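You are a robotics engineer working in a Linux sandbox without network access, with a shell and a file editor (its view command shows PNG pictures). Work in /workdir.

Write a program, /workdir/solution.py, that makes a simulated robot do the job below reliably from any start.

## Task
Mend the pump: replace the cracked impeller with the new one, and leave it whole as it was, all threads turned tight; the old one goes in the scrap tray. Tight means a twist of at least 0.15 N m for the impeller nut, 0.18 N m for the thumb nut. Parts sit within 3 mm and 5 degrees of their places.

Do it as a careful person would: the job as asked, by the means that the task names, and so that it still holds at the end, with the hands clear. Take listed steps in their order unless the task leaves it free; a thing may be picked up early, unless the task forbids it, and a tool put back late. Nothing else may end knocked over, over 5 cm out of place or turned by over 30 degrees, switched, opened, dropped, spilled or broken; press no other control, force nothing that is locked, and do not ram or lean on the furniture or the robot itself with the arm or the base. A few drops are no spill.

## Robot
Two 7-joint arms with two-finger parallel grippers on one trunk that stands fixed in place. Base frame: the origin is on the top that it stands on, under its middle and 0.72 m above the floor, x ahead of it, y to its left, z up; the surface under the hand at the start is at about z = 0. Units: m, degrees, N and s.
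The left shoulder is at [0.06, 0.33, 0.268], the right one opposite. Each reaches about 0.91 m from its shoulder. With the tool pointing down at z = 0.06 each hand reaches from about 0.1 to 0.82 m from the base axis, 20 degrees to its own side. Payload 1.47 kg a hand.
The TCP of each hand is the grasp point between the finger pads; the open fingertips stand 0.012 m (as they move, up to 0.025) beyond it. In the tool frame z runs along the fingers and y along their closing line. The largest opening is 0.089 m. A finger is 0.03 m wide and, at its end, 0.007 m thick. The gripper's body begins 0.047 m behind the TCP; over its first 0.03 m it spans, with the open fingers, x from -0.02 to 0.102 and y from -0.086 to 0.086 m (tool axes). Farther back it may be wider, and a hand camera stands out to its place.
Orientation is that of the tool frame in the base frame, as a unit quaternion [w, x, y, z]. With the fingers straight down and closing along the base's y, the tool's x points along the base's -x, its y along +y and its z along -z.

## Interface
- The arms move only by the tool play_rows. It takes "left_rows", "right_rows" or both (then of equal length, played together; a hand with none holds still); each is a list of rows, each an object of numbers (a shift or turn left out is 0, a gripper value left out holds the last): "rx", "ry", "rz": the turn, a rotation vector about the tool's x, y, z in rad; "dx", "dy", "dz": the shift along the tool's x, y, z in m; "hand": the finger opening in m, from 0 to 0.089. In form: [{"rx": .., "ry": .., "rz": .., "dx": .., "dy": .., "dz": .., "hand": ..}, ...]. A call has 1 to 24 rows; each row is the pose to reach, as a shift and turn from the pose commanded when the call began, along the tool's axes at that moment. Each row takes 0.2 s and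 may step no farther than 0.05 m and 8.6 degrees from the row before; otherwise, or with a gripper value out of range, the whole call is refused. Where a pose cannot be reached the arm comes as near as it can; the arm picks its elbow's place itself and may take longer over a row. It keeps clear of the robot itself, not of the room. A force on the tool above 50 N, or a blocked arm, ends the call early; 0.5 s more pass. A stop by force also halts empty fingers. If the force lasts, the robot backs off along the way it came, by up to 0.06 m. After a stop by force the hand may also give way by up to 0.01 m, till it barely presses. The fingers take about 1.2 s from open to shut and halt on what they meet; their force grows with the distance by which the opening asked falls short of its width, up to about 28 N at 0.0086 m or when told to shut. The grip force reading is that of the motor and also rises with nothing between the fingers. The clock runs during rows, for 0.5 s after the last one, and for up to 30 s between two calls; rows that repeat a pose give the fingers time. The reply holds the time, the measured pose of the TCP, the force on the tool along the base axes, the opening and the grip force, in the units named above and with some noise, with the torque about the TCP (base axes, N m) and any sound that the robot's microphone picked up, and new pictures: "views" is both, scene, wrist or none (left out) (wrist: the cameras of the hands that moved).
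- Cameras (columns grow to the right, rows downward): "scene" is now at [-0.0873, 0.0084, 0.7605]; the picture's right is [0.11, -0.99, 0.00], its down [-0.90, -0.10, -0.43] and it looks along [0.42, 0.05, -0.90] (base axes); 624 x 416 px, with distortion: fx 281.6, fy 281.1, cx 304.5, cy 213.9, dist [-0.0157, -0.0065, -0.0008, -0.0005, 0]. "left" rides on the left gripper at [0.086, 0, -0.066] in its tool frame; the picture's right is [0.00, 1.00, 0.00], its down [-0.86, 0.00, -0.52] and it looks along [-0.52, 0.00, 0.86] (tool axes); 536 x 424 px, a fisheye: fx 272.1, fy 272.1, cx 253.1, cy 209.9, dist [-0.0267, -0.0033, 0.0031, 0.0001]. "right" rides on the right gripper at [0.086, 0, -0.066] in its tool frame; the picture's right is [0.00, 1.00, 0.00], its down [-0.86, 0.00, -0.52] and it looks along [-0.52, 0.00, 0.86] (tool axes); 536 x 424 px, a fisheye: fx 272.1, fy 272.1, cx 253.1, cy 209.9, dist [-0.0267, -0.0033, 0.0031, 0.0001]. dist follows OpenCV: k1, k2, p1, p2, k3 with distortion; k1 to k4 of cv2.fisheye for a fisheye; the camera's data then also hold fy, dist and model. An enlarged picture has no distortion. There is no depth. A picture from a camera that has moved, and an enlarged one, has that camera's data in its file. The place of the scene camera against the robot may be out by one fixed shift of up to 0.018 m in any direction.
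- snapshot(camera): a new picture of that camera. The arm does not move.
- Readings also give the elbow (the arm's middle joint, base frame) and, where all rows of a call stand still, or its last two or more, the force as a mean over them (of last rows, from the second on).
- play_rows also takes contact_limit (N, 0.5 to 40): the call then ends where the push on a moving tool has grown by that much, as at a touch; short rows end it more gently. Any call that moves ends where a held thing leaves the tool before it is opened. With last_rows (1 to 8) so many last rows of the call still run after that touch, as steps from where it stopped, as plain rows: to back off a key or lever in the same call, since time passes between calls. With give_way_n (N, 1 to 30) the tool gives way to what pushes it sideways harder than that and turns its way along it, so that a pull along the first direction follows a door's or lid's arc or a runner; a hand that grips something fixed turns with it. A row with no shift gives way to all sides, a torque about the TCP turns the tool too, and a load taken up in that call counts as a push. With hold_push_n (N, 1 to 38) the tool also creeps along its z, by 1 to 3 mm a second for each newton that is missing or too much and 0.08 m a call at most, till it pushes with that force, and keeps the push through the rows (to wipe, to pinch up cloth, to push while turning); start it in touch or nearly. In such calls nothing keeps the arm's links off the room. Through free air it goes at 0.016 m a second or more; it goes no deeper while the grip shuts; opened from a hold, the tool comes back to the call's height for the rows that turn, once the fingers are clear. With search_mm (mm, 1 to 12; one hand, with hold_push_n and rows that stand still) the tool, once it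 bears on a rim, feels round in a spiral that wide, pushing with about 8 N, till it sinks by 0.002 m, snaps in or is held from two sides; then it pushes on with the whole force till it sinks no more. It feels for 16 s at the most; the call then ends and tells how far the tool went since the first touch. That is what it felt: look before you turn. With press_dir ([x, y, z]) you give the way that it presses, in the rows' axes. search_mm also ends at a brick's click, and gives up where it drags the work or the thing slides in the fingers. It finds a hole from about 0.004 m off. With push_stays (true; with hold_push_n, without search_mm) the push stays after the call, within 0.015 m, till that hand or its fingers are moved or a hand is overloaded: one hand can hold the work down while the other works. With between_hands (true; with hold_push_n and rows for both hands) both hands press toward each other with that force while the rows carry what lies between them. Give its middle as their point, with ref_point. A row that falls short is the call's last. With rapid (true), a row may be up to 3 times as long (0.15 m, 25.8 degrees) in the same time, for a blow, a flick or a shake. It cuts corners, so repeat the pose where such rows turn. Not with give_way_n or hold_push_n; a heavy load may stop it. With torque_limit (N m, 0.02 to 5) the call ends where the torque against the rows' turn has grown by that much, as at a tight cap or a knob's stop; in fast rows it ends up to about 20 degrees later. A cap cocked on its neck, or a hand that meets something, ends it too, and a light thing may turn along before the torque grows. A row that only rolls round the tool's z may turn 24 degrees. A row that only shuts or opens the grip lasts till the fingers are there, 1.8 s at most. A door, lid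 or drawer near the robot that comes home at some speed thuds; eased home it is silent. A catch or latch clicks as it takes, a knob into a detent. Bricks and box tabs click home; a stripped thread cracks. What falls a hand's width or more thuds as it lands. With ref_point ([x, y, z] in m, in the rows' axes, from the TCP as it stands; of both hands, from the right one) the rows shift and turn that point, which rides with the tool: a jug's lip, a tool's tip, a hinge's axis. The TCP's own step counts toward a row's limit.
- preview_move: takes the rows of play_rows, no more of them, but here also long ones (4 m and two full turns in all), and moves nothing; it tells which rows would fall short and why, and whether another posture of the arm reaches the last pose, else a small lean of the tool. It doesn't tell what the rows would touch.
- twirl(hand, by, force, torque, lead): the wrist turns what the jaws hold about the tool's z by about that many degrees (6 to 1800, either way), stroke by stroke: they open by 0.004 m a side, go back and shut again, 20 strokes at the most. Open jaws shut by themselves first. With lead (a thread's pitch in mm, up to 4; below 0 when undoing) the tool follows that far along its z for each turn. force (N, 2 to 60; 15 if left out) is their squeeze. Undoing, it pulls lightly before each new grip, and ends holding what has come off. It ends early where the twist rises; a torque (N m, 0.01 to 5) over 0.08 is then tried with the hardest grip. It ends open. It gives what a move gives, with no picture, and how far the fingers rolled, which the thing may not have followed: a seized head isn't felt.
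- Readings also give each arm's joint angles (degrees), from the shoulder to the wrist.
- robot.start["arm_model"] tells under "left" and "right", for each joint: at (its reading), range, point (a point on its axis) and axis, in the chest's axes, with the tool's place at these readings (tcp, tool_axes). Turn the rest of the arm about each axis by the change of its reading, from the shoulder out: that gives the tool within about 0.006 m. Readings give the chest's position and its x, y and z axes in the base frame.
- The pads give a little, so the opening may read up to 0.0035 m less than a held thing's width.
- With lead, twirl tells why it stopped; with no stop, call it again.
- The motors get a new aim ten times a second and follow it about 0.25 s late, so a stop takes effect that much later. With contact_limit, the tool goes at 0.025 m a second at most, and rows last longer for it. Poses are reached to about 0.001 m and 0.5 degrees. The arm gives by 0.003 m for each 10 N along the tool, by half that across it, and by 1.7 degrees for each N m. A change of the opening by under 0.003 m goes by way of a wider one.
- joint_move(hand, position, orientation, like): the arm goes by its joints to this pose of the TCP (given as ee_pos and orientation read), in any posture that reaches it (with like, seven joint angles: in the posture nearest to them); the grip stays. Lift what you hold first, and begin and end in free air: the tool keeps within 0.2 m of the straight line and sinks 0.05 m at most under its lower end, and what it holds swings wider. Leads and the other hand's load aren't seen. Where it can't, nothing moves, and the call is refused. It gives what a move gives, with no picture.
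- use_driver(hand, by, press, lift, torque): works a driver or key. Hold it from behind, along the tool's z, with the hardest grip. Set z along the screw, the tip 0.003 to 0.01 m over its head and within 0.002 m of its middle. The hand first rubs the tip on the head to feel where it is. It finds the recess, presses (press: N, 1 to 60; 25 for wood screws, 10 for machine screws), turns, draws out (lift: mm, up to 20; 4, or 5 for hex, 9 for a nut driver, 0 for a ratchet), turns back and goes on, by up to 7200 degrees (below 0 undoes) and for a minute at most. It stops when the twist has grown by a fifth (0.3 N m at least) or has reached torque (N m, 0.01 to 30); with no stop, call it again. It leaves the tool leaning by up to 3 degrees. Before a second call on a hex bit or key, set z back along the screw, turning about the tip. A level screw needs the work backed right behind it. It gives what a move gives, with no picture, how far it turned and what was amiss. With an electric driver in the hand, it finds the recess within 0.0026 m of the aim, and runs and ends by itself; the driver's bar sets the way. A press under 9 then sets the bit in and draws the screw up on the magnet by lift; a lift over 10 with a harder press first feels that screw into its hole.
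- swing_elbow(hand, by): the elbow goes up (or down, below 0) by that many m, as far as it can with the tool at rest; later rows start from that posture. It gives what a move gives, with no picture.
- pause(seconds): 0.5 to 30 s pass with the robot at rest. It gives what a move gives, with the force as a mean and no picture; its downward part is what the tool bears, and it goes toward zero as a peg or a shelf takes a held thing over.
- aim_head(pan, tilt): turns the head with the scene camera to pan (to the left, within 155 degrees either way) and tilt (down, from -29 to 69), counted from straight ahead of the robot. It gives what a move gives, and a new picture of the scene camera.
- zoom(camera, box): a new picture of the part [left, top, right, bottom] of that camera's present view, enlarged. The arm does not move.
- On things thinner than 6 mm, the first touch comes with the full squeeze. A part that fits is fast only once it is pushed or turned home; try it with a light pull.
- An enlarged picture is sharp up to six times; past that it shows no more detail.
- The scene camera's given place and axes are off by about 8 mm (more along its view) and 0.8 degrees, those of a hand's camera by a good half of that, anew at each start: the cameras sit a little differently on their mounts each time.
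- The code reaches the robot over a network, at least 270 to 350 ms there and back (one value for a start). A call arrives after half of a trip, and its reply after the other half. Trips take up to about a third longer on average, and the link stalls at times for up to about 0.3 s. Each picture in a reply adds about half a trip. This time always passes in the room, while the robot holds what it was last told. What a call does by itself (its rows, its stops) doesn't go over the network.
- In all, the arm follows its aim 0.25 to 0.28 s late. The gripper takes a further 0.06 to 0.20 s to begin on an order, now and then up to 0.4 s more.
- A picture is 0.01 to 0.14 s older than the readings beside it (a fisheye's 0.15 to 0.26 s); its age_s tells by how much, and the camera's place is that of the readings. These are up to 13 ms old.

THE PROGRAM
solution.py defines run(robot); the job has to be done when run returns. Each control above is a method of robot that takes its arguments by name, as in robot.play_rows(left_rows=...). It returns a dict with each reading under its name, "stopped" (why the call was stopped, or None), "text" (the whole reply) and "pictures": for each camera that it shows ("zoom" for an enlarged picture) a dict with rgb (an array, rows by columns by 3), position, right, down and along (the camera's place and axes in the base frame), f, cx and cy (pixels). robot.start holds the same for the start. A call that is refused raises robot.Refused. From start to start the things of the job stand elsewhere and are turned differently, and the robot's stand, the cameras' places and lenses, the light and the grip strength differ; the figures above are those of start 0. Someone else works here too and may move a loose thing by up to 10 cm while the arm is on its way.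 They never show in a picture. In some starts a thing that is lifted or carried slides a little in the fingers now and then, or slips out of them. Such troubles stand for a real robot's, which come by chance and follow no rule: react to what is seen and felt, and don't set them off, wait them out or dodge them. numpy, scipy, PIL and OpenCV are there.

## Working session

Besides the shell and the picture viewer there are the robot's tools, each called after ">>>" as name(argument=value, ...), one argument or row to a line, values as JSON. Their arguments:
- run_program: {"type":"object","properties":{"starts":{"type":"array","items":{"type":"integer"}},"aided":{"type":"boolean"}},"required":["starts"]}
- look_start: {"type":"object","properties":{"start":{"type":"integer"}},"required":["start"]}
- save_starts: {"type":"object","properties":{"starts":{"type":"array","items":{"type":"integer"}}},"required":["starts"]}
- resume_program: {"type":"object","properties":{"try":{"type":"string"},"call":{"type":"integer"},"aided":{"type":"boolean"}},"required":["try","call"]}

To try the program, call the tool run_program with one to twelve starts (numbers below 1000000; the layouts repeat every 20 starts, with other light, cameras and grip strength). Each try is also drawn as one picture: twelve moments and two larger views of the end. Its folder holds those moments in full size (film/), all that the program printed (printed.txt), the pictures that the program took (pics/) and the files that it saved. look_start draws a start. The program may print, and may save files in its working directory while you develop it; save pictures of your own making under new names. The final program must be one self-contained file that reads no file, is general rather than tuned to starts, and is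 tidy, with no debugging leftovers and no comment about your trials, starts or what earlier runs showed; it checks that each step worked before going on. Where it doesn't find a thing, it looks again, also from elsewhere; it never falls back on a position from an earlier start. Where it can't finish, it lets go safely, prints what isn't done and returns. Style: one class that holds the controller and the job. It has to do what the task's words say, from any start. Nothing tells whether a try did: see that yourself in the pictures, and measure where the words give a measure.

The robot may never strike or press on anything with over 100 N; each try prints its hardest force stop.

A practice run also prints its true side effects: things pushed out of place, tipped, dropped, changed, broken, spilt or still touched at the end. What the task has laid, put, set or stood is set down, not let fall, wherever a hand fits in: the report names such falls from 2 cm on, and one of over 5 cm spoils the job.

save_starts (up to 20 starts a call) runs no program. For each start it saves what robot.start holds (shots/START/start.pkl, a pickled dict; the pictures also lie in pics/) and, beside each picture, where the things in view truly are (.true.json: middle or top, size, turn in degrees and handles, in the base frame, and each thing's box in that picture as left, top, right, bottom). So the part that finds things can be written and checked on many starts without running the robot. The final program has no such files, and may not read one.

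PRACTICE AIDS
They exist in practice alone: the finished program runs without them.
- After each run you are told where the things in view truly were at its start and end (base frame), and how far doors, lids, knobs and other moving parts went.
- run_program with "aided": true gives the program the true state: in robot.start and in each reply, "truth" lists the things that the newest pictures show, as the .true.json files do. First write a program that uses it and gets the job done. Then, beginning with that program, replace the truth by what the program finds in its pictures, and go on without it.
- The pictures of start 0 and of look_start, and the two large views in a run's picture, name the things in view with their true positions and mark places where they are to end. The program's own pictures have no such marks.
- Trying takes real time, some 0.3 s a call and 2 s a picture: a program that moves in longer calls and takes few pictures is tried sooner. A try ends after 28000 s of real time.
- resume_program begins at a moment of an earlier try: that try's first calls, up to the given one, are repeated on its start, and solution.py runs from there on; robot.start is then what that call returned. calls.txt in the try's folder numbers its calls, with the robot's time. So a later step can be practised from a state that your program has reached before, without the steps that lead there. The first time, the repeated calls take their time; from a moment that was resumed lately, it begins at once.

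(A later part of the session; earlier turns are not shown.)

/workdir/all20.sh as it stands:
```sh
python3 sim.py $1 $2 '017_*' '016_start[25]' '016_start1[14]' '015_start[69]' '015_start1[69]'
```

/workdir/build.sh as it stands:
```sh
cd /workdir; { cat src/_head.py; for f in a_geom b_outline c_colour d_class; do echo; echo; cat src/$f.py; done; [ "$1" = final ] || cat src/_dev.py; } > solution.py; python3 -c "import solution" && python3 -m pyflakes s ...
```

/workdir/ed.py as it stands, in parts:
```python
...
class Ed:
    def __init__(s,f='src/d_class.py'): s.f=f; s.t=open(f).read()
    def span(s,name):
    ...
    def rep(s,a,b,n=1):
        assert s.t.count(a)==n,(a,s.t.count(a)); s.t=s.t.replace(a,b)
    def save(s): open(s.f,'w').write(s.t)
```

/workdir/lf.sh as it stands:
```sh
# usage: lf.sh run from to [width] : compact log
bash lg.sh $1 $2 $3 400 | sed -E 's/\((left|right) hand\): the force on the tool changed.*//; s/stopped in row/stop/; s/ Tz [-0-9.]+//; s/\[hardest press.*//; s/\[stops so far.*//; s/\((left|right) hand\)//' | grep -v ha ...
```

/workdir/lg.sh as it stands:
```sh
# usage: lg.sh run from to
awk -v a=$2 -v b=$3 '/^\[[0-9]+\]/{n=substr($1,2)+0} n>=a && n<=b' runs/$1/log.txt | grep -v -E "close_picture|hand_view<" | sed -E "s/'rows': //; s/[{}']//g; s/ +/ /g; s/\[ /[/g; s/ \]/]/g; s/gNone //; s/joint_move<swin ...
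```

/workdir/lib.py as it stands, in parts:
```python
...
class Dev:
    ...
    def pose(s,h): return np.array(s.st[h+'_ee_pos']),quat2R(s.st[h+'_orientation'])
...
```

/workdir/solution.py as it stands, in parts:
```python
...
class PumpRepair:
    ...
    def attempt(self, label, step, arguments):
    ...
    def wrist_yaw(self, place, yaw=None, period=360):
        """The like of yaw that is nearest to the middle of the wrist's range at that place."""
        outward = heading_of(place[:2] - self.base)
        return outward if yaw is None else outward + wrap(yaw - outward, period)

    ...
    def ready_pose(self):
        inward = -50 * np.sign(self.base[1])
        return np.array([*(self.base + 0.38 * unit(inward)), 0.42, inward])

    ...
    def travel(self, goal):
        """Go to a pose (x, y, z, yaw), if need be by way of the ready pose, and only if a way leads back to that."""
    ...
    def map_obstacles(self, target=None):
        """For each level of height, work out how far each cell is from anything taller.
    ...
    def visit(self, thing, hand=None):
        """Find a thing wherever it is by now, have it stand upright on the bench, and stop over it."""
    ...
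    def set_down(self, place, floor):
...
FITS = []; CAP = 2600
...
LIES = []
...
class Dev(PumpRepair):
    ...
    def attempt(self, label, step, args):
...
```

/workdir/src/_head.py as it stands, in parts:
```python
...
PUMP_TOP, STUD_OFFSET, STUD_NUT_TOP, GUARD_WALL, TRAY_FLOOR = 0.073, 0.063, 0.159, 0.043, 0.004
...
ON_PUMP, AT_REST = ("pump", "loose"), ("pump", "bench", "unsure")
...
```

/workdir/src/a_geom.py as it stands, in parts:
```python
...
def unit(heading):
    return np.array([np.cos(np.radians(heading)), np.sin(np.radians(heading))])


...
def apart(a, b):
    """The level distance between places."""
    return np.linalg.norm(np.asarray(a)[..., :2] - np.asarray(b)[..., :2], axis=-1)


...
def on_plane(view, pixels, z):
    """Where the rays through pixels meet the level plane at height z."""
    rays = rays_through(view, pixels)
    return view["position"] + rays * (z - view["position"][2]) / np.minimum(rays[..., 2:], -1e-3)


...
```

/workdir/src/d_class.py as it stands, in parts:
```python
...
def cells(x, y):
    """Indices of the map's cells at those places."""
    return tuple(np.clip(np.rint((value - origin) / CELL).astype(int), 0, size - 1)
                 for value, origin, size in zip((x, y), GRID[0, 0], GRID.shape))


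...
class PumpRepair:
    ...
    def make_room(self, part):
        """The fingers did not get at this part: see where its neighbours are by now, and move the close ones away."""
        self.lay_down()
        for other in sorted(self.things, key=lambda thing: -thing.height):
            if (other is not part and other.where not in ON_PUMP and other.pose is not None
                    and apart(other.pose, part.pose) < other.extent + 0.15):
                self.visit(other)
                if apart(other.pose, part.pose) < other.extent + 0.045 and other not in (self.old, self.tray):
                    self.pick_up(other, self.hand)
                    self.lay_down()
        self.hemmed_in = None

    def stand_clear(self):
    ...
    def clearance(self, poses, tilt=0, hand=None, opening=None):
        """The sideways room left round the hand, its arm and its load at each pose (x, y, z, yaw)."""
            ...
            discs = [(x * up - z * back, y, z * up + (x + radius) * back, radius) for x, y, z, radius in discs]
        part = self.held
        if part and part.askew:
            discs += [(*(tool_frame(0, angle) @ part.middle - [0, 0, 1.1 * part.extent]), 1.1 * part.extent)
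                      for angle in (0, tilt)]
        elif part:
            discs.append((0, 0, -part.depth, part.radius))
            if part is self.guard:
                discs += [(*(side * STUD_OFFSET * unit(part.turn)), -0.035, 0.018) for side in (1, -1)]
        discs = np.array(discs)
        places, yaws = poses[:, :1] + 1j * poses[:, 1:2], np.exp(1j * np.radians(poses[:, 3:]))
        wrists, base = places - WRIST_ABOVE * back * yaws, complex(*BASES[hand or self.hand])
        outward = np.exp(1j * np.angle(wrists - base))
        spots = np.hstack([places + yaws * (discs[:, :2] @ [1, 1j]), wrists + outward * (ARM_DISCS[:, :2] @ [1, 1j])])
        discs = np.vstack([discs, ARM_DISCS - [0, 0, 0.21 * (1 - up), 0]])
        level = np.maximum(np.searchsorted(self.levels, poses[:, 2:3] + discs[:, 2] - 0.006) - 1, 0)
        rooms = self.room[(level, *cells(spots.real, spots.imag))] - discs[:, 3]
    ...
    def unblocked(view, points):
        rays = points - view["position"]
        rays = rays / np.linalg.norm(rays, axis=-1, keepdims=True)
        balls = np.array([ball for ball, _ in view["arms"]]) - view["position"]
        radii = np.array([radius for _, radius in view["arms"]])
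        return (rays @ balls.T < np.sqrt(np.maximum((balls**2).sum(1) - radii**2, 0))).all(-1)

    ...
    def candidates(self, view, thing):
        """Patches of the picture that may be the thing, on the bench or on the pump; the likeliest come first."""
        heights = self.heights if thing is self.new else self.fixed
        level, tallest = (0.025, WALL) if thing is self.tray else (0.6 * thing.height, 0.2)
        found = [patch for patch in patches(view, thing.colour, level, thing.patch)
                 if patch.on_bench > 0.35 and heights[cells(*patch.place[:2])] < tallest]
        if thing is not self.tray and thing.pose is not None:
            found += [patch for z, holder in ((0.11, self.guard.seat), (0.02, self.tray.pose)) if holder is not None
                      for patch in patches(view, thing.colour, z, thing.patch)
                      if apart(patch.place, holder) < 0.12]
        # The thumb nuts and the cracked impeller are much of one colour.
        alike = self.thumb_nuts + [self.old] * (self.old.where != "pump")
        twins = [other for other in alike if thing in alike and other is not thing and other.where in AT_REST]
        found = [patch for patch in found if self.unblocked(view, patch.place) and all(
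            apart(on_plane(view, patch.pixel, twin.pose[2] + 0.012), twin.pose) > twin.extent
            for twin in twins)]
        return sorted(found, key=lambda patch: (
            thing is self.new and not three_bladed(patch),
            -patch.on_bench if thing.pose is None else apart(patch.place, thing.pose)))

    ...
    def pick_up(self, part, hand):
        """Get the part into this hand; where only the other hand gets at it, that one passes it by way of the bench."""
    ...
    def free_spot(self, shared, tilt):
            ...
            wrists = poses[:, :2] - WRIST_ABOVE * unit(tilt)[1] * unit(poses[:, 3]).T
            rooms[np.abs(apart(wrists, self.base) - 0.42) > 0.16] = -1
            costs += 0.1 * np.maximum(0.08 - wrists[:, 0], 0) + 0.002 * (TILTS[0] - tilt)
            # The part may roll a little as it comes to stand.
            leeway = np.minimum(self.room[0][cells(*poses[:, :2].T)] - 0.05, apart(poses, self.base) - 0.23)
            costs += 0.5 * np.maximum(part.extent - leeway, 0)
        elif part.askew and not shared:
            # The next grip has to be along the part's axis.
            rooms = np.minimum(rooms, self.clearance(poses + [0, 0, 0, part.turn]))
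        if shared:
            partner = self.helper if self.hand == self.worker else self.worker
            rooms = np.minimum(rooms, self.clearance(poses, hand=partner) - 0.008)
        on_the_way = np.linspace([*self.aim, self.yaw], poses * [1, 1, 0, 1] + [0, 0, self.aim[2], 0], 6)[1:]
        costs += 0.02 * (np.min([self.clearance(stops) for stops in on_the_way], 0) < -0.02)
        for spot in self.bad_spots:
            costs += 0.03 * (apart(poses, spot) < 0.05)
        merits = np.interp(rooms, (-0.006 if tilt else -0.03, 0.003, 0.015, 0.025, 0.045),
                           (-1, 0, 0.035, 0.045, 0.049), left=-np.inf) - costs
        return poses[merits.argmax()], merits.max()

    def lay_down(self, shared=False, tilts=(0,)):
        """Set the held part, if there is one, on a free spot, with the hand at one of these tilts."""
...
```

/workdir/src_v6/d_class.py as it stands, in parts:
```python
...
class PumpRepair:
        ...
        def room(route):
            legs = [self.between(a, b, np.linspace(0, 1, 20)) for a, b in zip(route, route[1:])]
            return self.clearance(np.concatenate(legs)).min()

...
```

```bash
cd /workdir && bash lf.sh 026_start407 195 300 170 | grep -v "TRUE"
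```

```text
[196] 469 JM<travel r [217.6 -128.6 104.] yaw 134 F [-0.4,-0.5,-0.7] gap 69.5 q [52 -32 0 168 0 44 -81] 
 FIT 0 impeller at [218. -129. -0.] d [0.3 -0.6 -0.] [-45.9 -0.7 -0.2] q 0.63
[198] 471 grasp<pick_up 2 g0.039 [-0.4 -0.1 0. 0.2] r [217.8 -129.2 103.9] yaw 134 F [-0.3,0.5,0.0] gap 38.7 
[199] 473 lift<lower CL: 5,12 [0. 0. 60. -0.] r [220. -129. 91.1] yaw 134 F [-0.6,-0.5,1.1] gap 38.7 stop 5 
Trouble in fit new: the fingers met something on their way to the new impeller
[201] 478 JM<travel r [241. -9.3 154.] yaw 45 F [-0.3,0.6,0.3] gap 69.5 q [57 -13 3 144 0 49 14] 
 FIT 1 guard at [260.5 -33.4 -0.1] d [19.6 -23.4 -0.1] [134.5 0.8 0.8] q 0.24
[204] 483 JM<travel r [269.4 -104.4 197.7] yaw -90 F [0.9,-0.9,0.0] gap 69.5 q [44 -30 2 150 1 60 135] 
[206] 486 JM<travel r [293.3 -87.7 197.2] yaw -20 F [0.1,-0.3,-0.1] gap 69.5 q [44 -24 1 145 0 58 65] 
[208] 489 JM<travel r [282.9 -52.2 184.9] yaw 51 F [0.4,-0.7,-0.2] gap 69.5 q [50 -18 1 143 0 55 0] 
[210] 492 JM<travel r [256. -52.5 188.1] yaw 121 F [0.4,-0.1,0.2] gap 69.5 q [55 -22 0 146 0 56 -65] 
[212] 496 JM<travel r [245.7 -79.4 191.8] yaw -169 F [0.1,-0.3,0.9] gap 69.5 q [53 -29 0 150 0 58 -137] 
 LIE 0 guard 5 foot [270.6 -76. 0.1] lean 0 head 142 q 0.96 []
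[214] 504 JM<travel r [270.1 -76.2 153.8] yaw 45 F [0.5,-0.4,0.3] gap 69.5 q [47 -21 2 151 1 50 4] 
 FIT 2 guard at [271. -75. 0.7] d [0.4 0.9 0.7] [45. 0.8 -0.8] q 0.75
[216] 506 JM<travel r [270. -76.2 153.9] yaw 45 F [0.1,0.5,-0.2] gap 69.5 q [48 -21 2 151 1 50 4] 
 FIT 3 guard at [271. -75.4 0.4] d [0.9 0.6 0.4] [45. 0.7 -0.9] q 0.78
[218] 509 grasp<pick_up 2 g0.04 [-0. 0.1 0. -0.] r [270.1 -76.2 153.8] yaw 45 F [0.0,-0.3,0.8] gap 39.8 
[219] 512 lift<lower CL: 5,12 [0. 0. 60. -0.] r [270.4 -76.3 95.5] yaw 45 F [0.4,-1.0,-0.6] gap 39.8 
[220] 514 shut_on<grasp 1 g0 [0. 0. 0. -0.] r [270.4 -76.3 94.5] yaw 45 F [0.6,0.1,0.3] gap 24.3 
[221] 515 lift<back_off 5 [0. 0. -90. -0.] r [270.3 -74.9 184.3] yaw 45 F [-0.5,0.0,0.7] gap 1.1 
Trouble in fit new: the guard is no longer between the fingers
[222] 517 lift<back_off 1 g0.045 [0. 0. 0. -0.] r [270.4 -74.8 183.9] yaw 45 F [0.6,-1.0,-0.9] gap 45.2 
[225] 523 JM<travel r [256.5 -65.5 196.8] yaw -84 F [-0.5,0.1,-0.1] gap 70.1 q [49 -25 3 146 1 58 135] 
[227] 526 JM<travel r [277.6 -46.2 197.1] yaw -14 F [-0.4,-0.2,-0.7] gap 70.1 q [51 -19 1 141 0 58 66] 
[229] 530 JM<travel r [273.8 -16.5 189.7] yaw 56 F [0.3,-0.4,-0.1] gap 70.1 q [57 -14 -1 138 0 56 0] 
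[231] 533 JM<travel r [247.1 -18.5 194.1] yaw 125 F [0.9,0.9,0.3] gap 70.1 q [58 -18 0 141 0 56 -66] 
[233] 536 JM<travel r [236.1 -46.3 193.1] yaw -164 F [0.7,0.0,-0.2] gap 70.1 q [58 -24 0 146 0 57 -137] 
 LIE 1 guard 5 foot [259.6 -39.3 0.8] lean 1 head -134 q 0.95 []
[235] 545 JM<travel r [259.9 -39.1 154.] yaw 1 F [0.0,0.8,0.1] gap 70.1 q [51 -16 3 147 1 49 53] 
 FIT 4 guard at [260.4 -39.3 1.] d [0.8 -0. 1.] [0.5 0.5 -1.2] q 0.72
[237] 547 JM<travel r [258.7 -39.2 153.9] yaw 1 F [0.2,-0.1,0.3] gap 70.1 q [51 -16 3 147 1 49 53] 
 FIT 5 guard at [260.4 -39.3 0.7] d [1.5 0.3 0.7] [0.4 0.5 -1.2] q 0.75
[239] 550 grasp<pick_up 2 g0.04 [0.2 0. 0. -0.1] r [258.9 -39.3 154.7] yaw 1 F [-0.2,0.3,0.4] gap 40.2 
[240] 553 lift<lower CL: 5,12 [0. 0. 60. -0.] r [258.1 -39. 93.8] yaw 1 F [-0.3,0.1,-0.1] gap 40.2 
[241] 554 centre<shut_on 1 [0.6 0.4 0. -0.] r [259.5 -40.2 94.1] yaw 1 F [0.6,-0.1,0.0] gap 40.2 
[242] 556 shut_on<grasp 1 g0 [0. 0. 0. -0.] r [259.4 -40.2 94.1] yaw 1 F [-0.1,-0.3,0.6] gap 24.3 
[243] 557 lift<back_off 5 [0. 0. -90. -0.] r [259. -39.5 183.5] yaw 0 F [0.5,-0.1,-0.7] gap 24.3 
[244] 559 JM<travel r [239.7 -9.9 183.4] yaw 0 F [0.4,-1.3,-0.6] gap 24.3 q [58 -16 2 141 0 55 59] 
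[245] 564 lift<lower CL: 4,22 [0. 0. 169. -0.] r [240.9 -10.2 94.1] yaw 0 F [-0.8,-0.1,-0.2] gap 24.3 stop 13 
[246] 566 lift<set_down 4 g0.0423 [0. 0. -60. -0.] r [239.7 -9.3 155.1] yaw 0 F [-0.3,-0.3,-0.2] gap 42.1 
 FIT 6 guard at [242.2 -9.9 0.9] d [2.2 0.1 0.9] [0.4 -0.1 -1.3] q 0.78
[249] 570 JM<travel r [359.5 -71.8 104.] yaw -29 F [0.1,0.4,-0.2] gap 69.9 q [44 -2 -3 142 0 39 69] 
 FIT 7 cap nut at [358.9 -70.7 1.1] d [0. 0.8 1.1] [-62.2 -1.4 -2.3] q 0.81
[251] 573 JM<travel r [304.3 -39.1 419.7] yaw 50 F [-0.4,-0.6,-0.5] gap 69.9 q [51 -16 0 102 0 94 0] 
[252] 576 joint_raise_arms<use r [240. -115.5 984.9] yaw -110 F [0.3,0.9,-1.3] gap 69.9 q [48 2 4 5 -3 82 0] 
[253] 579 JM<use l [304.1 39.2 419.7] yaw -50 F [0.5,0.3,-0.3] gap 70.5 q [48 -16 1 102 0 94 0] 
[255] 583 joint_raise_arms<use l [239.7 116. 985.1] yaw -88 F [0.0,0.4,-0.8] gap 70.5 q [45 1 6 7 -2 81 0] 
[256] 586 JM<use r [304.4 -39.5 420.1] yaw 50 F [-0.5,0.8,0.5] gap 69.9 q [48 -16 1 102 0 94 0] 
[257] 590 JM<travel r [229.3 109.6 198.] yaw -69 F [1.0,0.8,0.0] gap 69.9 q [57 2 12 119 0 58 138] 
[259] 594 JM<travel r [246. 133.3 197.8] yaw 1 F [-0.1,-0.3,0.7] gap 69.9 q [64 7 4 113 0 59 67] 
[261] 597 JM<travel r [211.8 173.2 194.9] yaw 73 F [-0.3,0.0,0.5] gap 69.9 q [67 12 6 107 -1 60 1] 
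[263] 600 JM<travel r [184.6 163. 195.9] yaw 144 F [0.5,0.2,1.1] gap 69.9 q [72 9 3 111 0 59 -67] 
[265] 603 JM<travel r [183.1 134.9 195.7] yaw -147 F [-0.6,0.0,-0.3] gap 69.9 q [66 4 8 117 0 58 -137] 
 LIE 2 thumb nut 5 foot [196.9 144.9 65.6] lean 46 head 26 q 0.82 []
[267] 611 JM<travel r [204. 148.2 192.1] yaw 25 F [0.4,-0.9,0.4] gap 69.9 q [69 7 4 113 0 58 48] 
[268] 612 reach_for<rescue CL: 10,2 g0.045 [0. 0. 0. -0.] r [204. 148.1 192.] yaw 25 F [-0.4,-0.3,-0.4] gap 44.6 
[269] 618 lift<lower CL: 5,21 [0. 0. 103. -0.] r [204.3 148.8 95.6] yaw 25 F [-0.1,-0.6,0.8] gap 44.6 stop 21 
Trouble in fit new: the fingers met something on their way to the near thumb nut
[270] 620 lift<back_off 7 [0. 0. -110. -0.] r [203.9 149.3 204.3] yaw 25 F [0.7,1.1,0.2] gap 44.6 
[272] 623 JM<travel r [224.4 94.7 191.5] yaw 17 F [-1.3,-1.1,0.4] gap 70.0 q [65 0 3 123 0 56 52] 
[273] 625 JM<travel r [241.3 -10.5 184.] yaw 0 F [0.5,0.0,0.8] gap 70.0 q [59 -16 1 141 0 54 59] 
[274] 626 JM<travel r [240.6 -9.8 153.8] yaw 0 F [0.4,0.3,0.0] gap 70.0 q [59 -13 1 144 0 49 59] 
 FIT 8 guard at [242.3 -9.9 0.8] d [1.7 -0.1 0.8] [0.4 -0.1 -1.4] q 0.84
[276] 630 JM<travel r [218. -129.1 104.2] yaw -106 F [-0.4,-0.4,0.3] gap 70.0 q [49 -33 3 168 2 44 155] 
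 FIT 9 impeller at [218.3 -127.6 -0.2] d [0.3 1.3 -0.2] [-45.7 0.4 -0.2] q 0.85
[278] 632 grasp<pick_up 2 g0.039 [-1.1 0.1 0. 0.2] r [217.9 -127.4 104.3] yaw -106 F [-1.0,-0.8,0.5] gap 38.9 
[279] 636 lift<lower CL: 5,12 [0. 0. 60. -0.] r [217.8 -127.7 44.2] yaw -106 F [0.1,0.5,-0.7] gap 38.9 
[280] 637 shut_on<grasp 1 g0 [0. 0. 0. -0.] r [217.8 -127.7 44.3] yaw -106 F [-0.2,-0.6,0.1] gap 21.8 
[281] 639 lift<back_off 5 [0. 0. -90. -0.] r [217.2 -128.4 134.] yaw -106 F [0.1,-0.5,-1.2] gap 21.8 
[282] 643 JM<travel r [204.5 148.8 224.7] yaw 45 F [0.1,-0.3,-0.2] gap 21.8 q [67 6 6 110 0 63 28] 
 FIT 10 impeller at [203.4 147.9 179.7] d [-1.1 -0.9 -1.] [104.7 -0.2 0.9] q 0.60
[284] 645 line_up<slide_on 3 [1.2 -0. 42. 0.4] r [205.2 148.9 182.9] yaw 46 F [0.0,0.5,1.1] gap 21.8 
[285] 649 lift<lower CL: 8,16 [0. 0. 63. -0.] r [204.6 148.7 124.4] yaw 46 F [0.0,-1.6,1.4] gap 21.8 stop 16 
[286] 652 lift<back_off 6 g0.045 [0. 0. -80. -0.] r [204.4 151. 205.4] yaw 46 F [0.7,-0.1,0.1] gap 45.6 
 FIT 11 impeller at [203.8 148.4 79.6] d [-0.5 0. -0.4] [-14.4 -0.4 0.5] q 0.86
Done: fit new
```

```bash
cd /workdir && python3 - <<'E'
from ed import Ed
e=Ed('src/d_class.py')
e.rep('''        # The thumb nuts and the cracked impeller are much of one colour.
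        alike = self.thumb_nuts + [self.old] * (self.old.where != "pump")
        twins = [other for other in alike if thing in alike and other is not thing and other.where in AT_REST]
        found = [patch for patch in found if self.unblocked(view, patch.place) and all(
            apart(on_plane(view, patch.pixel, twin.pose[2] + 0.012), twin.pose) > twin.extent
            for twin in twins)]
''','''        # The thumb nuts, the cracked impeller and the shaft's collar are much of one colour.
        alike = self.thumb_nuts + [self.old] * (self.old.where != "pump")
        twins = [(other.pose, other.extent) for other in alike
                 if thing in alike and other is not thing and other.where in AT_REST]
        if thing in self.thumb_nuts and self.guard.where != "pump":
            twins.append((self.guard.seat, 0.022))
        found = [patch for patch in found if self.unblocked(view, patch.place)
                 and all(apart(on_plane(view, patch.pixel, pose[2] + 0.012), pose) > size for pose, size in twins)]
''')
e.rep('''                    self.pick_up(other, self.hand)
                    self.lay_down()
''','''                    self.pick_up(other, self.hand)
                    self.lay_down()
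                    break
''')
e.rep("and move the close ones away.","and move a close one away.")
e.rep('''unit(part.turn)), -0.035, 0.018)''','''unit(part.turn)), -part.depth, 0.018)''')
e.save()
E
bash build.sh;  bash all20.sh 0 1 | tail -22; python3 sim.py 0.05 2 '024_*' | tail
```

```text
1654 solution.py
015_start16 0 OK 57 z0.37 [300, 300, 300] {}
015_start19 100 OK 57 z0.27 [300, 300, 300] {}
015_start6 200 OK 56 z0.27 [300, 300, 300] {}
015_start9 300 OK 45 z0.27 [300, 300, 300] {}
016_start11 400 OK 51 z0.39 [300, 300, 300] {}
016_start14 500 OK 62 z0.27 [210, 300, 300] {}
016_start2 600 OK 49 z0.27 [300, 300, 300] {}
016_start5 700 OK 49 z0.27 [300, 300, 300] {}
017_start0 800 OK 54 z0.29 [300, 300, 300] {}
017_start1 900 OK 52 z0.27 [300, 300, 300] {}
017_start10 1000 OK 55 z0.27 [300, 300, 300] {}
017_start12 1100 OK 49 z0.27 [300, 300, 300] {}
017_start13 1200 OK 50 z0.27 [300, 300, 300] {}
017_start15 1300 OK 66 z0.27 [300, 300, 300] {}
017_start17 1400 OK 52 z0.27 [100, 300, 300] {}
017_start18 1500 OK 52 z0.27 [300, 300, 300] {}
017_start3 1600 OK 48 z0.27 [300, 300, 300] {}
017_start4 1700 OK 45 z0.27 [300, 300, 300] {}
017_start7 1800 OK 51 z0.27 [300, 300, 300] {}
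017_start8 1900 OK 49 z0.27 [300, 300, 300] {}
20 of 20 drops 0
024_start400 101 FAIL Not done: fit the impeller nut; fit the guard 216 z0.25 ['DROP impeller nut [array([  0.102,   0.025,   0.   , 102.822]), np.int64(90), -47.033899296519536]'] {'touch -0.016': 1, 'touch -0.021': 2, 'touch -0.020': 5, 'touch -0.022': 2, 'touch -0.026': 1}
024_start407 800 OK 277 z0.42 ['DROP far thumb nut [array([   0.17 ,   -0.17 ,    0.   , -163.373]), np.int64(90), -115.11166149571056]'] {'no clear way there is known': 1}
024_start408 900 OK 169 z0.42 ['DROP new impeller [array([  0.106,  -0.071,   0.   , -95.319]), np.int64(180), 1.2741873549727245]'] {'no clear way there is known': 1}
23 of 24 drops 42
```

```bash
cd /workdir && python3 - <<'E'
from ed import Ed
e=Ed('src/d_class.py')
e.rep('''unit(part.turn)), -part.depth, 0.018)''','''unit(part.turn)), -0.035, 0.018)''')
e.rep('''            rooms = np.minimum(rooms, self.clearance(poses + [0, 0, 0, part.turn]))
''','''            rooms = np.minimum(rooms, self.clearance(poses + [0, 0, 0, part.turn]))
        elif part is self.guard:
            # Its ears are not to overhang anything.
            for side in (STUD_OFFSET, -STUD_OFFSET):
                ears = poses[:, :2].T + side * unit(poses[:, 3] + part.turn)
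                rooms = np.minimum(rooms, self.room[0][cells(*ears)] - 0.015)
''')
e.save()
E
bash build.sh;  bash all20.sh 0 1 | tail -22; python3 sim.py 0.05 =101 '024_start400' | tail -32
```

```text
1659 solution.py
015_start16 0 OK 57 z0.31 [300, 300, 300] {}
015_start19 100 OK 59 z0.27 [300, 300, 300] {}
015_start6 200 OK 56 z0.27 [300, 300, 300] {}
015_start9 300 OK 45 z0.27 [300, 300, 300] {}
016_start11 400 OK 51 z0.33 [300, 300, 300] {}
016_start14 500 OK 62 z0.27 [210, 300, 300] {}
016_start2 600 OK 49 z0.27 [300, 300, 300] {}
016_start5 700 OK 49 z0.27 [300, 300, 300] {}
017_start0 800 OK 54 z0.29 [300, 300, 300] {}
017_start1 900 OK 52 z0.27 [300, 300, 300] {}
017_start10 1000 OK 55 z0.27 [300, 300, 300] {}
017_start12 1100 OK 49 z0.27 [300, 300, 300] {}
017_start13 1200 OK 50 z0.27 [300, 300, 300] {}
017_start15 1300 OK 66 z0.27 [300, 300, 300] {}
017_start17 1400 OK 52 z0.27 [100, 300, 300] {}
017_start18 1500 OK 52 z0.27 [300, 300, 300] {}
017_start3 1600 OK 48 z0.27 [300, 300, 300] {}
017_start4 1700 OK 49 z0.27 [300, 300, 300] {}
017_start7 1800 OK 51 z0.27 [300, 300, 300] {}
017_start8 1900 OK 49 z0.27 [300, 300, 300] {}
20 of 20 drops 0
Done: find the pump
Done: measure the pump
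Done: find the new impeller
set near thumb nut right [ 0.22 -0.05] 0.0
Done: take off the near thumb nut
set far thumb nut right [0.32 0.21] 0.0
Done: take off the far thumb nut
set guard right [0.34 0.13] 0.0
Done: take off the guard
set impeller nut right [ 0.22 -0.11] 0.0
Done: take off the impeller nut
Done: see how the shaft is turned
set cracked impeller left [0.449 0.368] 0.0
Done: put the cracked impeller in the scrap tray
Done: fit the new impeller
DROP impeller nut [array([  0.102,   0.025,   0.   , 102.822]), np.int64(90), -47.033899296519536]
Trouble in 'fit the impeller nut': slip
Trouble in 'fit the impeller nut': touch -0.016
Trouble in 'fit the impeller nut': touch -0.021
Trouble in 'fit the impeller nut': touch -0.020
Trouble in 'fit the impeller nut': touch -0.021
Trouble in 'fit the impeller nut': touch -0.020
Trouble in 'fit the impeller nut': touch -0.022
Trouble in 'fit the impeller nut': touch -0.026
Trouble in 'fit the impeller nut': touch -0.020
Trouble in 'fit the impeller nut': touch -0.020
Trouble in 'fit the impeller nut': touch -0.022
Trouble in 'fit the impeller nut': touch -0.020
Done: bring the hands clear
Not done: fit the impeller nut; fit the guard; fit the near thumb nut; fit the far thumb nut
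024_start400 101 FAIL Not done: fit the impeller nut; fit the guard 216 z0.25 ['DROP impeller nut [array([  0.102,   0.025,   0.   , 102.822]), np.int64(90), -47.033899296519536]'] {'touch -0.016': 1, 'touch -0.021': 2, 'touch -0.020': 5, 'touch -0.022': 2, 'touch -0.026': 1}
0 of 1 drops 1
```

```bash
cd /workdir && cat > src/_exp3.py <<'E'
class Exp(Dev):
    def crowd(self, mover, other):
        rng = self.rng
        self.pick_up(mover, self.worker)
        self.map_obstacles(other); tight = self.room, self.levels
        best = None
        for _ in range(400):
            pair = {mover.shape, other.shape}
            d = mover.radius + other.radius + rng.uniform(.002, .02)
            p = other.pose[:2] + d * unit(rng.uniform(0, 360))
            pose = np.array([*p, mover.depth, self.wrist_yaw(p) + rng.uniform(-150, 150)])
            if best is None: self.map_obstacles(); best = (-1, pose)
            c = self.clearance(pose)[0] - (not .24 < apart(p, self.base) < .6)
            if c > best[0]: best = (c, pose)
            if c > .001: break
        if best[0] < -.003: raise RuntimeError('no crowd pose')
        pose = best[1]
        self.travel(pose + [0, 0, .09, 0]); self.set_down(pose[:2], 0); self.travel(self.ready_pose())
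        print('CROWD', mover.name, mover.pose * [1000, 1000, 1000, 1], 'beside', other.name, other.pose * [1000, 1000, 1000, 1])
        mover.where = 'lost'; self.map_obstacles(); mover.where = 'bench'
        qs = [mover.pose[:2] + .08 * unit(a) for a in range(0, 360, 20)]
        mover.pose[:2] = max(qs, key=lambda q: self.room[0][cells(*q)])
    def run(self):
        global TRIES
        self.rng = rng = np.random.default_rng(int(self.robot.start['pictures']['scene']['rgb'].sum()))
        for l, f, a in [("a", self.survey, ()), ("b", self.calibrate, ()), ('find the new', self.visit, (self.new,))] + [('take off', self.remove, (p,)) for p in (*self.thumb_nuts, self.guard, self.cap_nut)]:
            if not self.attempt(l, f, a): return
        g, n, c, (a, b) = self.guard, self.new, self.cap_nut, self.thumb_nuts
        cases = [(g, n, n), (g, c, c), (a, c, c), (b, n, n), (a, b, b), (n, g, n), (c, a, c), (g, n, g), (a, b, a)]
        for i in rng.permutation(len(cases)):
            mover, other, target = cases[i]
            if self.reading['time_s'] > 1300: break
            TRIES = 2
            if not self.attempt('crowd', self.crowd, (mover, other)):
                self.attempt('lay', self.lay_down, ()); continue
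            t = self.reading['time_s']; k = self.n; TRIES = 5
            ok = self.attempt('fetch ' + target.name, self.pick_up, (target, self.worker))
            print('RESULT', i, ok, int(self.reading['time_s'] - t), 'calls', k, self.n)
            ok = self.attempt('tidy', lambda: (self.lay_down(), self.visit(mover), self.visit(other)), ())
            if self.held or not ok: break
        self.attempt('clear', self.stand_clear, ())
def run(robot):
    out = sys.stdout; sys.stdout = open('log.txt', 'w', buffering=1)
    try: Exp(robot).run()
    except Exception: print(traceback.format_exc())
    finally:
        pickle.dump(FITS, open('fits.pkl', 'wb')); pickle.dump(LIES, open('lies.pkl', 'wb')); sys.stdout = out
        print([' '.join(l.split()[1:4]) for l in open('log.txt') if l.startswith('RESULT')])
E
bash build.sh; cat src/_exp3.py >> solution.py
```

```text
1659 solution.py
```

>>> run_program(
  starts=[20,21,22,23,25,27,28,29,30,33,35,36],
  aided=true,
)

```text
start 20: the program ran to its end; ended at 1590 s after 760 calls; force stops 0; side effects: none; picture: runs/027_start20/film.png
truly, at the start (base frame, m): new impeller middle [0.121, -0.054, 0.015], turned 145.0 degrees; impeller guard middle [0.17, 0.113, 0.117], turned -135.0 degrees; impeller nut middle [0.17, 0.113, 0.12], turned -135.0 degrees; thumb nut middle [0.214, 0.158, 0.149], turned -135.0 degrees; thumb nut middle [0.125, 0.069, 0.149], turned -135.0 degrees; cracked impeller middle [0.168, 0.111, 0.095], turned -135.0 degrees; pump scrap top [0.449, 0.371, 0.004], turned -135.0 degrees; leaflet middle [0.497, 0.053, 0.133], turned -139.0 degrees; scrap tray middle [0.449, 0.371, 0.015], turned -135.0 degrees
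truly, at the end (base frame, m): new impeller middle [0.277, -0.17, 0.015], turned 169.0 degrees; impeller guard middle [0.131, -0.088, 0.044], turned -10.0 degrees; impeller nut middle [0.221, -0.01, 0.011], turned 101.0 degrees; thumb nut middle [0.34, 0.19, 0.01], turned -51.0 degrees; thumb nut middle [0.193, -0.05, 0.01], turned -21.0 degrees; cracked impeller middle [0.168, 0.111, 0.095], turned -135.0 degrees; pump scrap top [0.449, 0.371, 0.004], turned -135.0 degrees
['7 True 71', '6 True 42', '0 True 57', '5 True 52', '4 True 103', '8 True 47', '2 True 103']

start 21: the program ran to its end; ended at 1363 s after 642 calls; force stops 0; side effects: none; picture: runs/027_start21/film.png
truly, at the start (base frame, m): new impeller middle [0.204, -0.136, 0.015], turned -175.0 degrees; impeller guard middle [0.17, 0.113, 0.117], turned -135.0 degrees; impeller nut middle [0.17, 0.113, 0.12], turned -135.0 degrees; thumb nut middle [0.214, 0.158, 0.149], turned -135.0 degrees; thumb nut middle [0.125, 0.069, 0.149], turned -135.0 degrees; cracked impeller middle [0.168, 0.111, 0.095], turned -135.0 degrees; pump scrap top [0.449, 0.371, 0.004], turned -135.0 degrees; leaflet middle [0.559, 0.14, 0.133], turned -145.0 degrees; scrap tray middle [0.449, 0.371, 0.015], turned -135.0 degrees
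truly, at the end (base frame, m): new impeller middle [0.322, -0.232, 0.015], turned -54.0 degrees; impeller guard middle [0.26, -0.07, 0.044], turned -82.0 degrees; impeller nut middle [0.341, -0.131, 0.011], turned -178.0 degrees; thumb nut middle [0.367, -0.194, 0.01], turned -59.0 degrees; thumb nut middle [0.421, -0.15, 0.01], turned 12.0 degrees; cracked impeller middle [0.168, 0.111, 0.095], turned -135.0 degrees; pump scrap top [0.449, 0.371, 0.004], turned -135.0 degrees
['6 True 34', '0 True 13', '1 True 75', '5 True 53', '7 True 55', '4 True 162', '3 True 13', '8 True 62']

start 22: the program ran to its end; ended at 2197 s after 978 calls; force stops 0; side effects: none; picture: runs/027_start22/film.png
truly, at the start (base frame, m): new impeller middle [0.246, -0.156, 0.015], turned 35.0 degrees; impeller guard middle [0.24, 0.113, 0.117], turned -135.0 degrees; impeller nut middle [0.24, 0.113, 0.12], turned -135.0 degrees; thumb nut middle [0.285, 0.158, 0.149], turned -135.0 degrees; thumb nut middle [0.196, 0.069, 0.149], turned -135.0 degrees; cracked impeller middle [0.239, 0.111, 0.095], turned -135.0 degrees; pump scrap top [0.52, 0.371, 0.004], turned -135.0 degrees; leaflet middle [0.659, 0.143, 0.133], turned -133.0 degrees
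truly, at the end (base frame, m): new impeller middle [0.399, -0.028, 0.015], turned 116.0 degrees; impeller guard middle [0.372, -0.177, 0.044], turned -30.0 degrees; impeller nut middle [0.4, 0.091, 0.011], turned 4.0 degrees; thumb nut middle [0.317, -0.282, 0.014], turned -155.0 degrees; thumb nut middle [0.321, -0.307, 0.01], turned -129.0 degrees; cracked impeller middle [0.239, 0.111, 0.095], turned -135.0 degrees; pump scrap top [0.52, 0.371, 0.004], turned -135.0 degrees
['3 True 14', '0 True 13', '5 True 91', '4 False 608']

start 23: the program ran to its end; ended at 1331 s after 612 calls; force stops 0; side effects: none; picture: runs/027_start23/film.png
truly, at the start (base frame, m): new impeller middle [0.245, -0.116, 0.015], turned -5.0 degrees; impeller guard middle [0.276, 0.148, 0.117], turned -135.0 degrees; impeller nut middle [0.276, 0.148, 0.12], turned -135.0 degrees; thumb nut middle [0.32, 0.193, 0.149], turned -135.0 degrees; thumb nut middle [0.231, 0.104, 0.149], turned -135.0 degrees; cracked impeller middle [0.274, 0.147, 0.095], turned -135.0 degrees; pump scrap top [0.555, 0.407, 0.004], turned -135.0 degrees; scrap tray middle [0.555, 0.407, 0.015], turned -135.0 degrees; leaflet middle [0.64, 0.053, 0.133], turned -118.0 degrees
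truly, at the end (base frame, m): new impeller middle [0.377, -0.128, 0.015], turned 152.0 degrees; impeller guard middle [0.292, -0.114, 0.044], turned 130.0 degrees; impeller nut middle [0.34, -0.03, 0.011], turned -69.0 degrees; thumb nut middle [0.241, -0.01, 0.01], turned -10.0 degrees; thumb nut middle [0.16, -0.029, 0.01], turned -58.0 degrees; cracked impeller middle [0.274, 0.147, 0.095], turned -135.0 degrees; pump scrap top [0.555, 0.407, 0.004], turned -135.0 degrees
['2 True 14', '3 True 13', '4 True 57', '8 True 40', '5 True 47', '1 True 86', '7 True 40', '0 True 15', '6 True 53']

start 25: the program ran to its end; ended at 1346 s after 636 calls; force stops 1, the hardest at 50 N; side effects: none; picture: runs/027_start25/film.png
truly, at the start (base frame, m): new impeller middle [0.195, -0.09, 0.015], turned 141.0 degrees; impeller guard middle [0.24, 0.113, 0.117], turned -135.0 degrees; impeller nut middle [0.24, 0.113, 0.12], turned -135.0 degrees; thumb nut middle [0.285, 0.158, 0.149], turned -135.0 degrees; thumb nut middle [0.196, 0.069, 0.149], turned -135.0 degrees; cracked impeller middle [0.239, 0.111, 0.095], turned -135.0 degrees; pump scrap top [0.52, 0.371, 0.004], turned -135.0 degrees; scrap tray middle [0.52, 0.371, 0.015], turned -135.0 degrees; leaflet middle [0.636, 0.131, 0.133], turned -152.0 degrees
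truly, at the end (base frame, m): new impeller middle [0.179, -0.068, 0.015], turned 110.0 degrees; impeller guard middle [0.36, 0.01, 0.044], turned -12.0 degrees; impeller nut middle [0.34, -0.15, 0.011], turned -101.0 degrees; thumb nut middle [0.26, -0.129, 0.01], turned -56.0 degrees; thumb nut middle [0.36, -0.089, 0.01], turned 115.0 degrees; cracked impeller middle [0.239, 0.111, 0.095], turned -135.0 degrees; pump scrap top [0.52, 0.371, 0.004], turned -135.0 degrees
['0 True 13', '8 True 45', '6 True 45', '3 True 13', '1 True 165', '2 True 86', '4 True 140']

start 27: the program ran to its end; ended at 1409 s after 658 calls; force stops 0; side effects: none; picture: runs/027_start27/film.png
truly, at the start (base frame, m): new impeller middle [0.22, -0.13, 0.015], turned -46.0 degrees; impeller guard middle [0.205, 0.148, 0.117], turned -135.0 degrees; impeller nut middle [0.205, 0.148, 0.12], turned -135.0 degrees; thumb nut middle [0.25, 0.193, 0.149], turned -135.0 degrees; thumb nut middle [0.161, 0.104, 0.149], turned -135.0 degrees; cracked impeller middle [0.203, 0.147, 0.095], turned -135.0 degrees; pump scrap top [0.484, 0.407, 0.004], turned -135.0 degrees; leaflet middle [0.564, 0.222, 0.133], turned -133.0 degrees; scrap tray middle [0.484, 0.407, 0.015], turned -135.0 degrees
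truly, at the end (base frame, m): new impeller middle [0.379, -0.152, 0.015], turned -136.0 degrees; impeller guard middle [0.281, -0.05, 0.044], turned 22.0 degrees; impeller nut middle [0.302, -0.19, 0.011], turned 165.0 degrees; thumb nut middle [0.355, -0.212, 0.01], turned 108.0 degrees; thumb nut middle [0.28, -0.133, 0.01], turned -109.0 degrees; cracked impeller middle [0.203, 0.147, 0.095], turned -135.0 degrees; pump scrap top [0.484, 0.407, 0.004], turned -135.0 degrees
['7 True 55', '1 True 141', '5 True 48', '6 True 41', '3 True 13', '8 True 61', '2 True 225']

start 28: the program ran to its end; ended at 1425 s after 711 calls; force stops 0; side effects: none; picture: runs/027_start28/film.png
truly, at the start (base frame, m): new impeller middle [0.174, -0.038, 0.015], turned 56.0 degrees; impeller guard middle [0.205, 0.148, 0.117], turned -135.0 degrees; impeller nut middle [0.205, 0.148, 0.12], turned -135.0 degrees; thumb nut middle [0.25, 0.193, 0.149], turned -135.0 degrees; thumb nut middle [0.161, 0.104, 0.149], turned -135.0 degrees; cracked impeller middle [0.203, 0.147, 0.095], turned -135.0 degrees; pump scrap top [0.484, 0.407, 0.004], turned -135.0 degrees; scrap tray middle [0.484, 0.407, 0.015], turned -135.0 degrees; leaflet middle [0.553, 0.152, 0.133], turned -135.0 degrees
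truly, at the end (base frame, m): new impeller middle [0.303, -0.188, 0.015], turned 30.0 degrees; impeller guard middle [0.2, -0.05, 0.044], turned -176.0 degrees; impeller nut middle [0.342, -0.09, 0.011], turned 114.0 degrees; thumb nut middle [0.36, -0.131, 0.01], turned 115.0 degrees; thumb nut middle [0.368, -0.181, 0.01], turned -147.0 degrees; cracked impeller middle [0.203, 0.147, 0.095], turned -135.0 degrees; pump scrap top [0.484, 0.407, 0.004], turned -135.0 degrees
['2 True 245', '5 True 51', '7 True 40', '8 True 51', '1 True 75', '3 True 13', '6 True 45', '4 True 54']

start 29: the program ran to its end; ended at 1328 s after 630 calls; force stops 0; side effects: none; picture: runs/027_start29/film.png
truly, at the start (base frame, m): new impeller middle [0.107, 0.09, 0.015], turned -131.0 degrees; impeller guard middle [0.24, 0.184, 0.117], turned -135.0 degrees; impeller nut middle [0.24, 0.184, 0.12], turned -135.0 degrees; thumb nut middle [0.285, 0.228, 0.149], turned -135.0 degrees; thumb nut middle [0.196, 0.139, 0.149], turned -135.0 degrees; cracked impeller middle [0.239, 0.182, 0.095], turned -135.0 degrees; pump scrap top [0.52, 0.442, 0.004], turned -135.0 degrees; leaflet middle [0.553, 0.093, 0.133], turned -134.0 degrees; scrap tray middle [0.52, 0.442, 0.015], turned -135.0 degrees
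truly, at the end (base frame, m): new impeller middle [0.16, -0.008, 0.015], turned 133.0 degrees; impeller guard middle [0.28, 0.029, 0.044], turned -137.0 degrees; impeller nut middle [0.241, -0.07, 0.011], turned -52.0 degrees; thumb nut middle [0.063, 0.147, 0.01], turned -11.0 degrees; thumb nut middle [0.099, 0.043, 0.014], turned -105.0 degrees; cracked impeller middle [0.239, 0.182, 0.095], turned -135.0 degrees; pump scrap top [0.52, 0.442, 0.004], turned -135.0 degrees
['1 True 114', '6 True 38', '4 True 17', '8 True 50', '3 True 15', '0 True 13', '5 True 39', '7 True 50']

start 30: the program ran to its end; ended at 1390 s after 629 calls; force stops 0; side effects: none; picture: runs/027_start30/film.png
truly, at the start (base frame, m): new impeller middle [0.214, -0.057, 0.015], turned -42.0 degrees; impeller guard middle [0.24, 0.2, 0.117], turned -90.0 degrees; impeller nut middle [0.24, 0.2, 0.12], turned -90.0 degrees; thumb nut middle [0.24, 0.263, 0.149], turned -90.0 degrees; thumb nut middle [0.24, 0.137, 0.149], turned -90.0 degrees; cracked impeller middle [0.24, 0.197, 0.095], turned -90.0 degrees; pump scrap top [0.255, 0.58, 0.004], turned -90.0 degrees; leaflet middle [0.502, 0.398, 0.133], turned -78.0 degrees; scrap tray middle [0.255, 0.58, 0.015], turned -90.0 degrees
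truly, at the end (base frame, m): new impeller middle [0.183, -0.072, 0.015], turned -54.0 degrees; impeller guard middle [0.16, 0.051, 0.044], turned 165.0 degrees; impeller nut middle [0.341, -0.049, 0.011], turned 69.0 degrees; thumb nut middle [0.28, -0.09, 0.01], turned 180.0 degrees; thumb nut middle [0.301, -0.151, 0.01], turned -33.0 degrees; cracked impeller middle [0.24, 0.197, 0.095], turned -90.0 degrees; pump scrap top [0.255, 0.58, 0.004], turned -90.0 degrees
['1 True 76', '6 True 41', '0 True 13', '3 True 14', '7 True 43', '2 True 93', '4 True 104', '8 True 61']

start 33: the program ran to its end; ended at 1365 s after 670 calls; force stops 0; side effects: none; picture: runs/027_start33/film.png
truly, at the start (base frame, m): new impeller middle [0.177, -0.036, 0.015], turned -21.0 degrees; impeller guard middle [0.19, 0.15, 0.117], turned -90.0 degrees; impeller nut middle [0.19, 0.15, 0.12], turned -90.0 degrees; thumb nut middle [0.19, 0.213, 0.149], turned -90.0 degrees; thumb nut middle [0.19, 0.087, 0.149], turned -90.0 degrees; cracked impeller middle [0.19, 0.147, 0.095], turned -90.0 degrees; pump scrap top [0.205, 0.53, 0.004], turned -90.0 degrees; leaflet middle [0.471, 0.455, 0.133], turned -75.0 degrees; scrap tray middle [0.205, 0.53, 0.015], turned -90.0 degrees
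truly, at the end (base frame, m): new impeller middle [0.222, -0.029, 0.015], turned -13.0 degrees; impeller guard middle [0.532, -0.122, 0.044], turned 11.0 degrees; impeller nut middle [0.42, 0.131, 0.011], turned 131.0 degrees; thumb nut middle [0.161, -0.069, 0.01], turned 72.0 degrees; thumb nut middle [0.261, -0.128, 0.01], turned -145.0 degrees; cracked impeller middle [0.19, 0.147, 0.095], turned -90.0 degrees
['2 True 325', '8 True 42', '6 True 39', '3 True 13', '4 True 131']

start 35: the program ran to its end; ended at 1439 s after 689 calls; force stops 0; side effects: none; picture: runs/027_start35/film.png
truly, at the start (base frame, m): new impeller middle [0.121, -0.04, 0.015], turned 117.0 degrees; impeller guard middle [0.219, -0.205, 0.117], turned 135.0 degrees; impeller nut middle [0.219, -0.205, 0.12], turned 135.0 degrees; thumb nut middle [0.264, -0.25, 0.149], turned 135.0 degrees; thumb nut middle [0.175, -0.161, 0.149], turned 135.0 degrees; cracked impeller middle [0.217, -0.203, 0.095], turned 135.0 degrees; pump scrap top [0.477, -0.484, 0.004], turned 135.0 degrees; leaflet middle [0.223, -0.627, 0.133], turned 131.0 degrees; scrap tray middle [0.477, -0.484, 0.015], turned 135.0 degrees
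truly, at the end (base frame, m): new impeller middle [0.283, -0.068, 0.015], turned 14.0 degrees; impeller guard middle [0.377, -0.067, 0.044], turned -66.0 degrees; impeller nut middle [0.22, 0.01, 0.011], turned -95.0 degrees; thumb nut middle [0.381, -0.169, 0.01], turned -24.0 degrees; thumb nut middle [0.16, 0.011, 0.01], turned 16.0 degrees; cracked impeller middle [0.217, -0.203, 0.095], turned 135.0 degrees; pump scrap top [0.477, -0.484, 0.004], turned 135.0 degrees
['6 True 63', '7 True 37', '8 True 105', '0 True 13', '4 True 14', '2 True 88', '1 True 215']

start 36: the program ran to its end; ended at 1335 s after 640 calls; force stops 0; side effects: none; picture: runs/027_start36/film.png
truly, at the start (base frame, m): new impeller middle [0.27, 0.284, 0.015], turned 9.0 degrees; impeller guard middle [0.17, 0.113, 0.117], turned -135.0 degrees; impeller nut middle [0.17, 0.113, 0.12], turned -135.0 degrees; thumb nut middle [0.214, 0.158, 0.149], turned -135.0 degrees; thumb nut middle [0.125, 0.069, 0.149], turned -135.0 degrees; cracked impeller middle [0.168, 0.111, 0.095], turned -135.0 degrees; pump scrap top [0.449, 0.371, 0.004], turned -135.0 degrees; leaflet middle [0.488, 0.09, 0.133], turned -148.0 degrees; scrap tray middle [0.449, 0.371, 0.015], turned -135.0 degrees
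truly, at the end (base frame, m): new impeller middle [0.239, -0.108, 0.015], turned 126.0 degrees; impeller guard middle [0.341, -0.175, 0.044], turned -154.0 degrees; impeller nut middle [0.32, -0.251, 0.011], turned 94.0 degrees; thumb nut middle [0.222, 0.245, 0.01], turned -54.0 degrees; thumb nut middle [0.159, -0.12, 0.01], turned 50.0 degrees; cracked impeller middle [0.168, 0.111, 0.095], turned -135.0 degrees; pump scrap top [0.449, 0.371, 0.004], turned -135.0 degrees
['6 True 64', '4 True 173', '1 True 19', '8 True 77', '3 True 15', '5 True 51']
```

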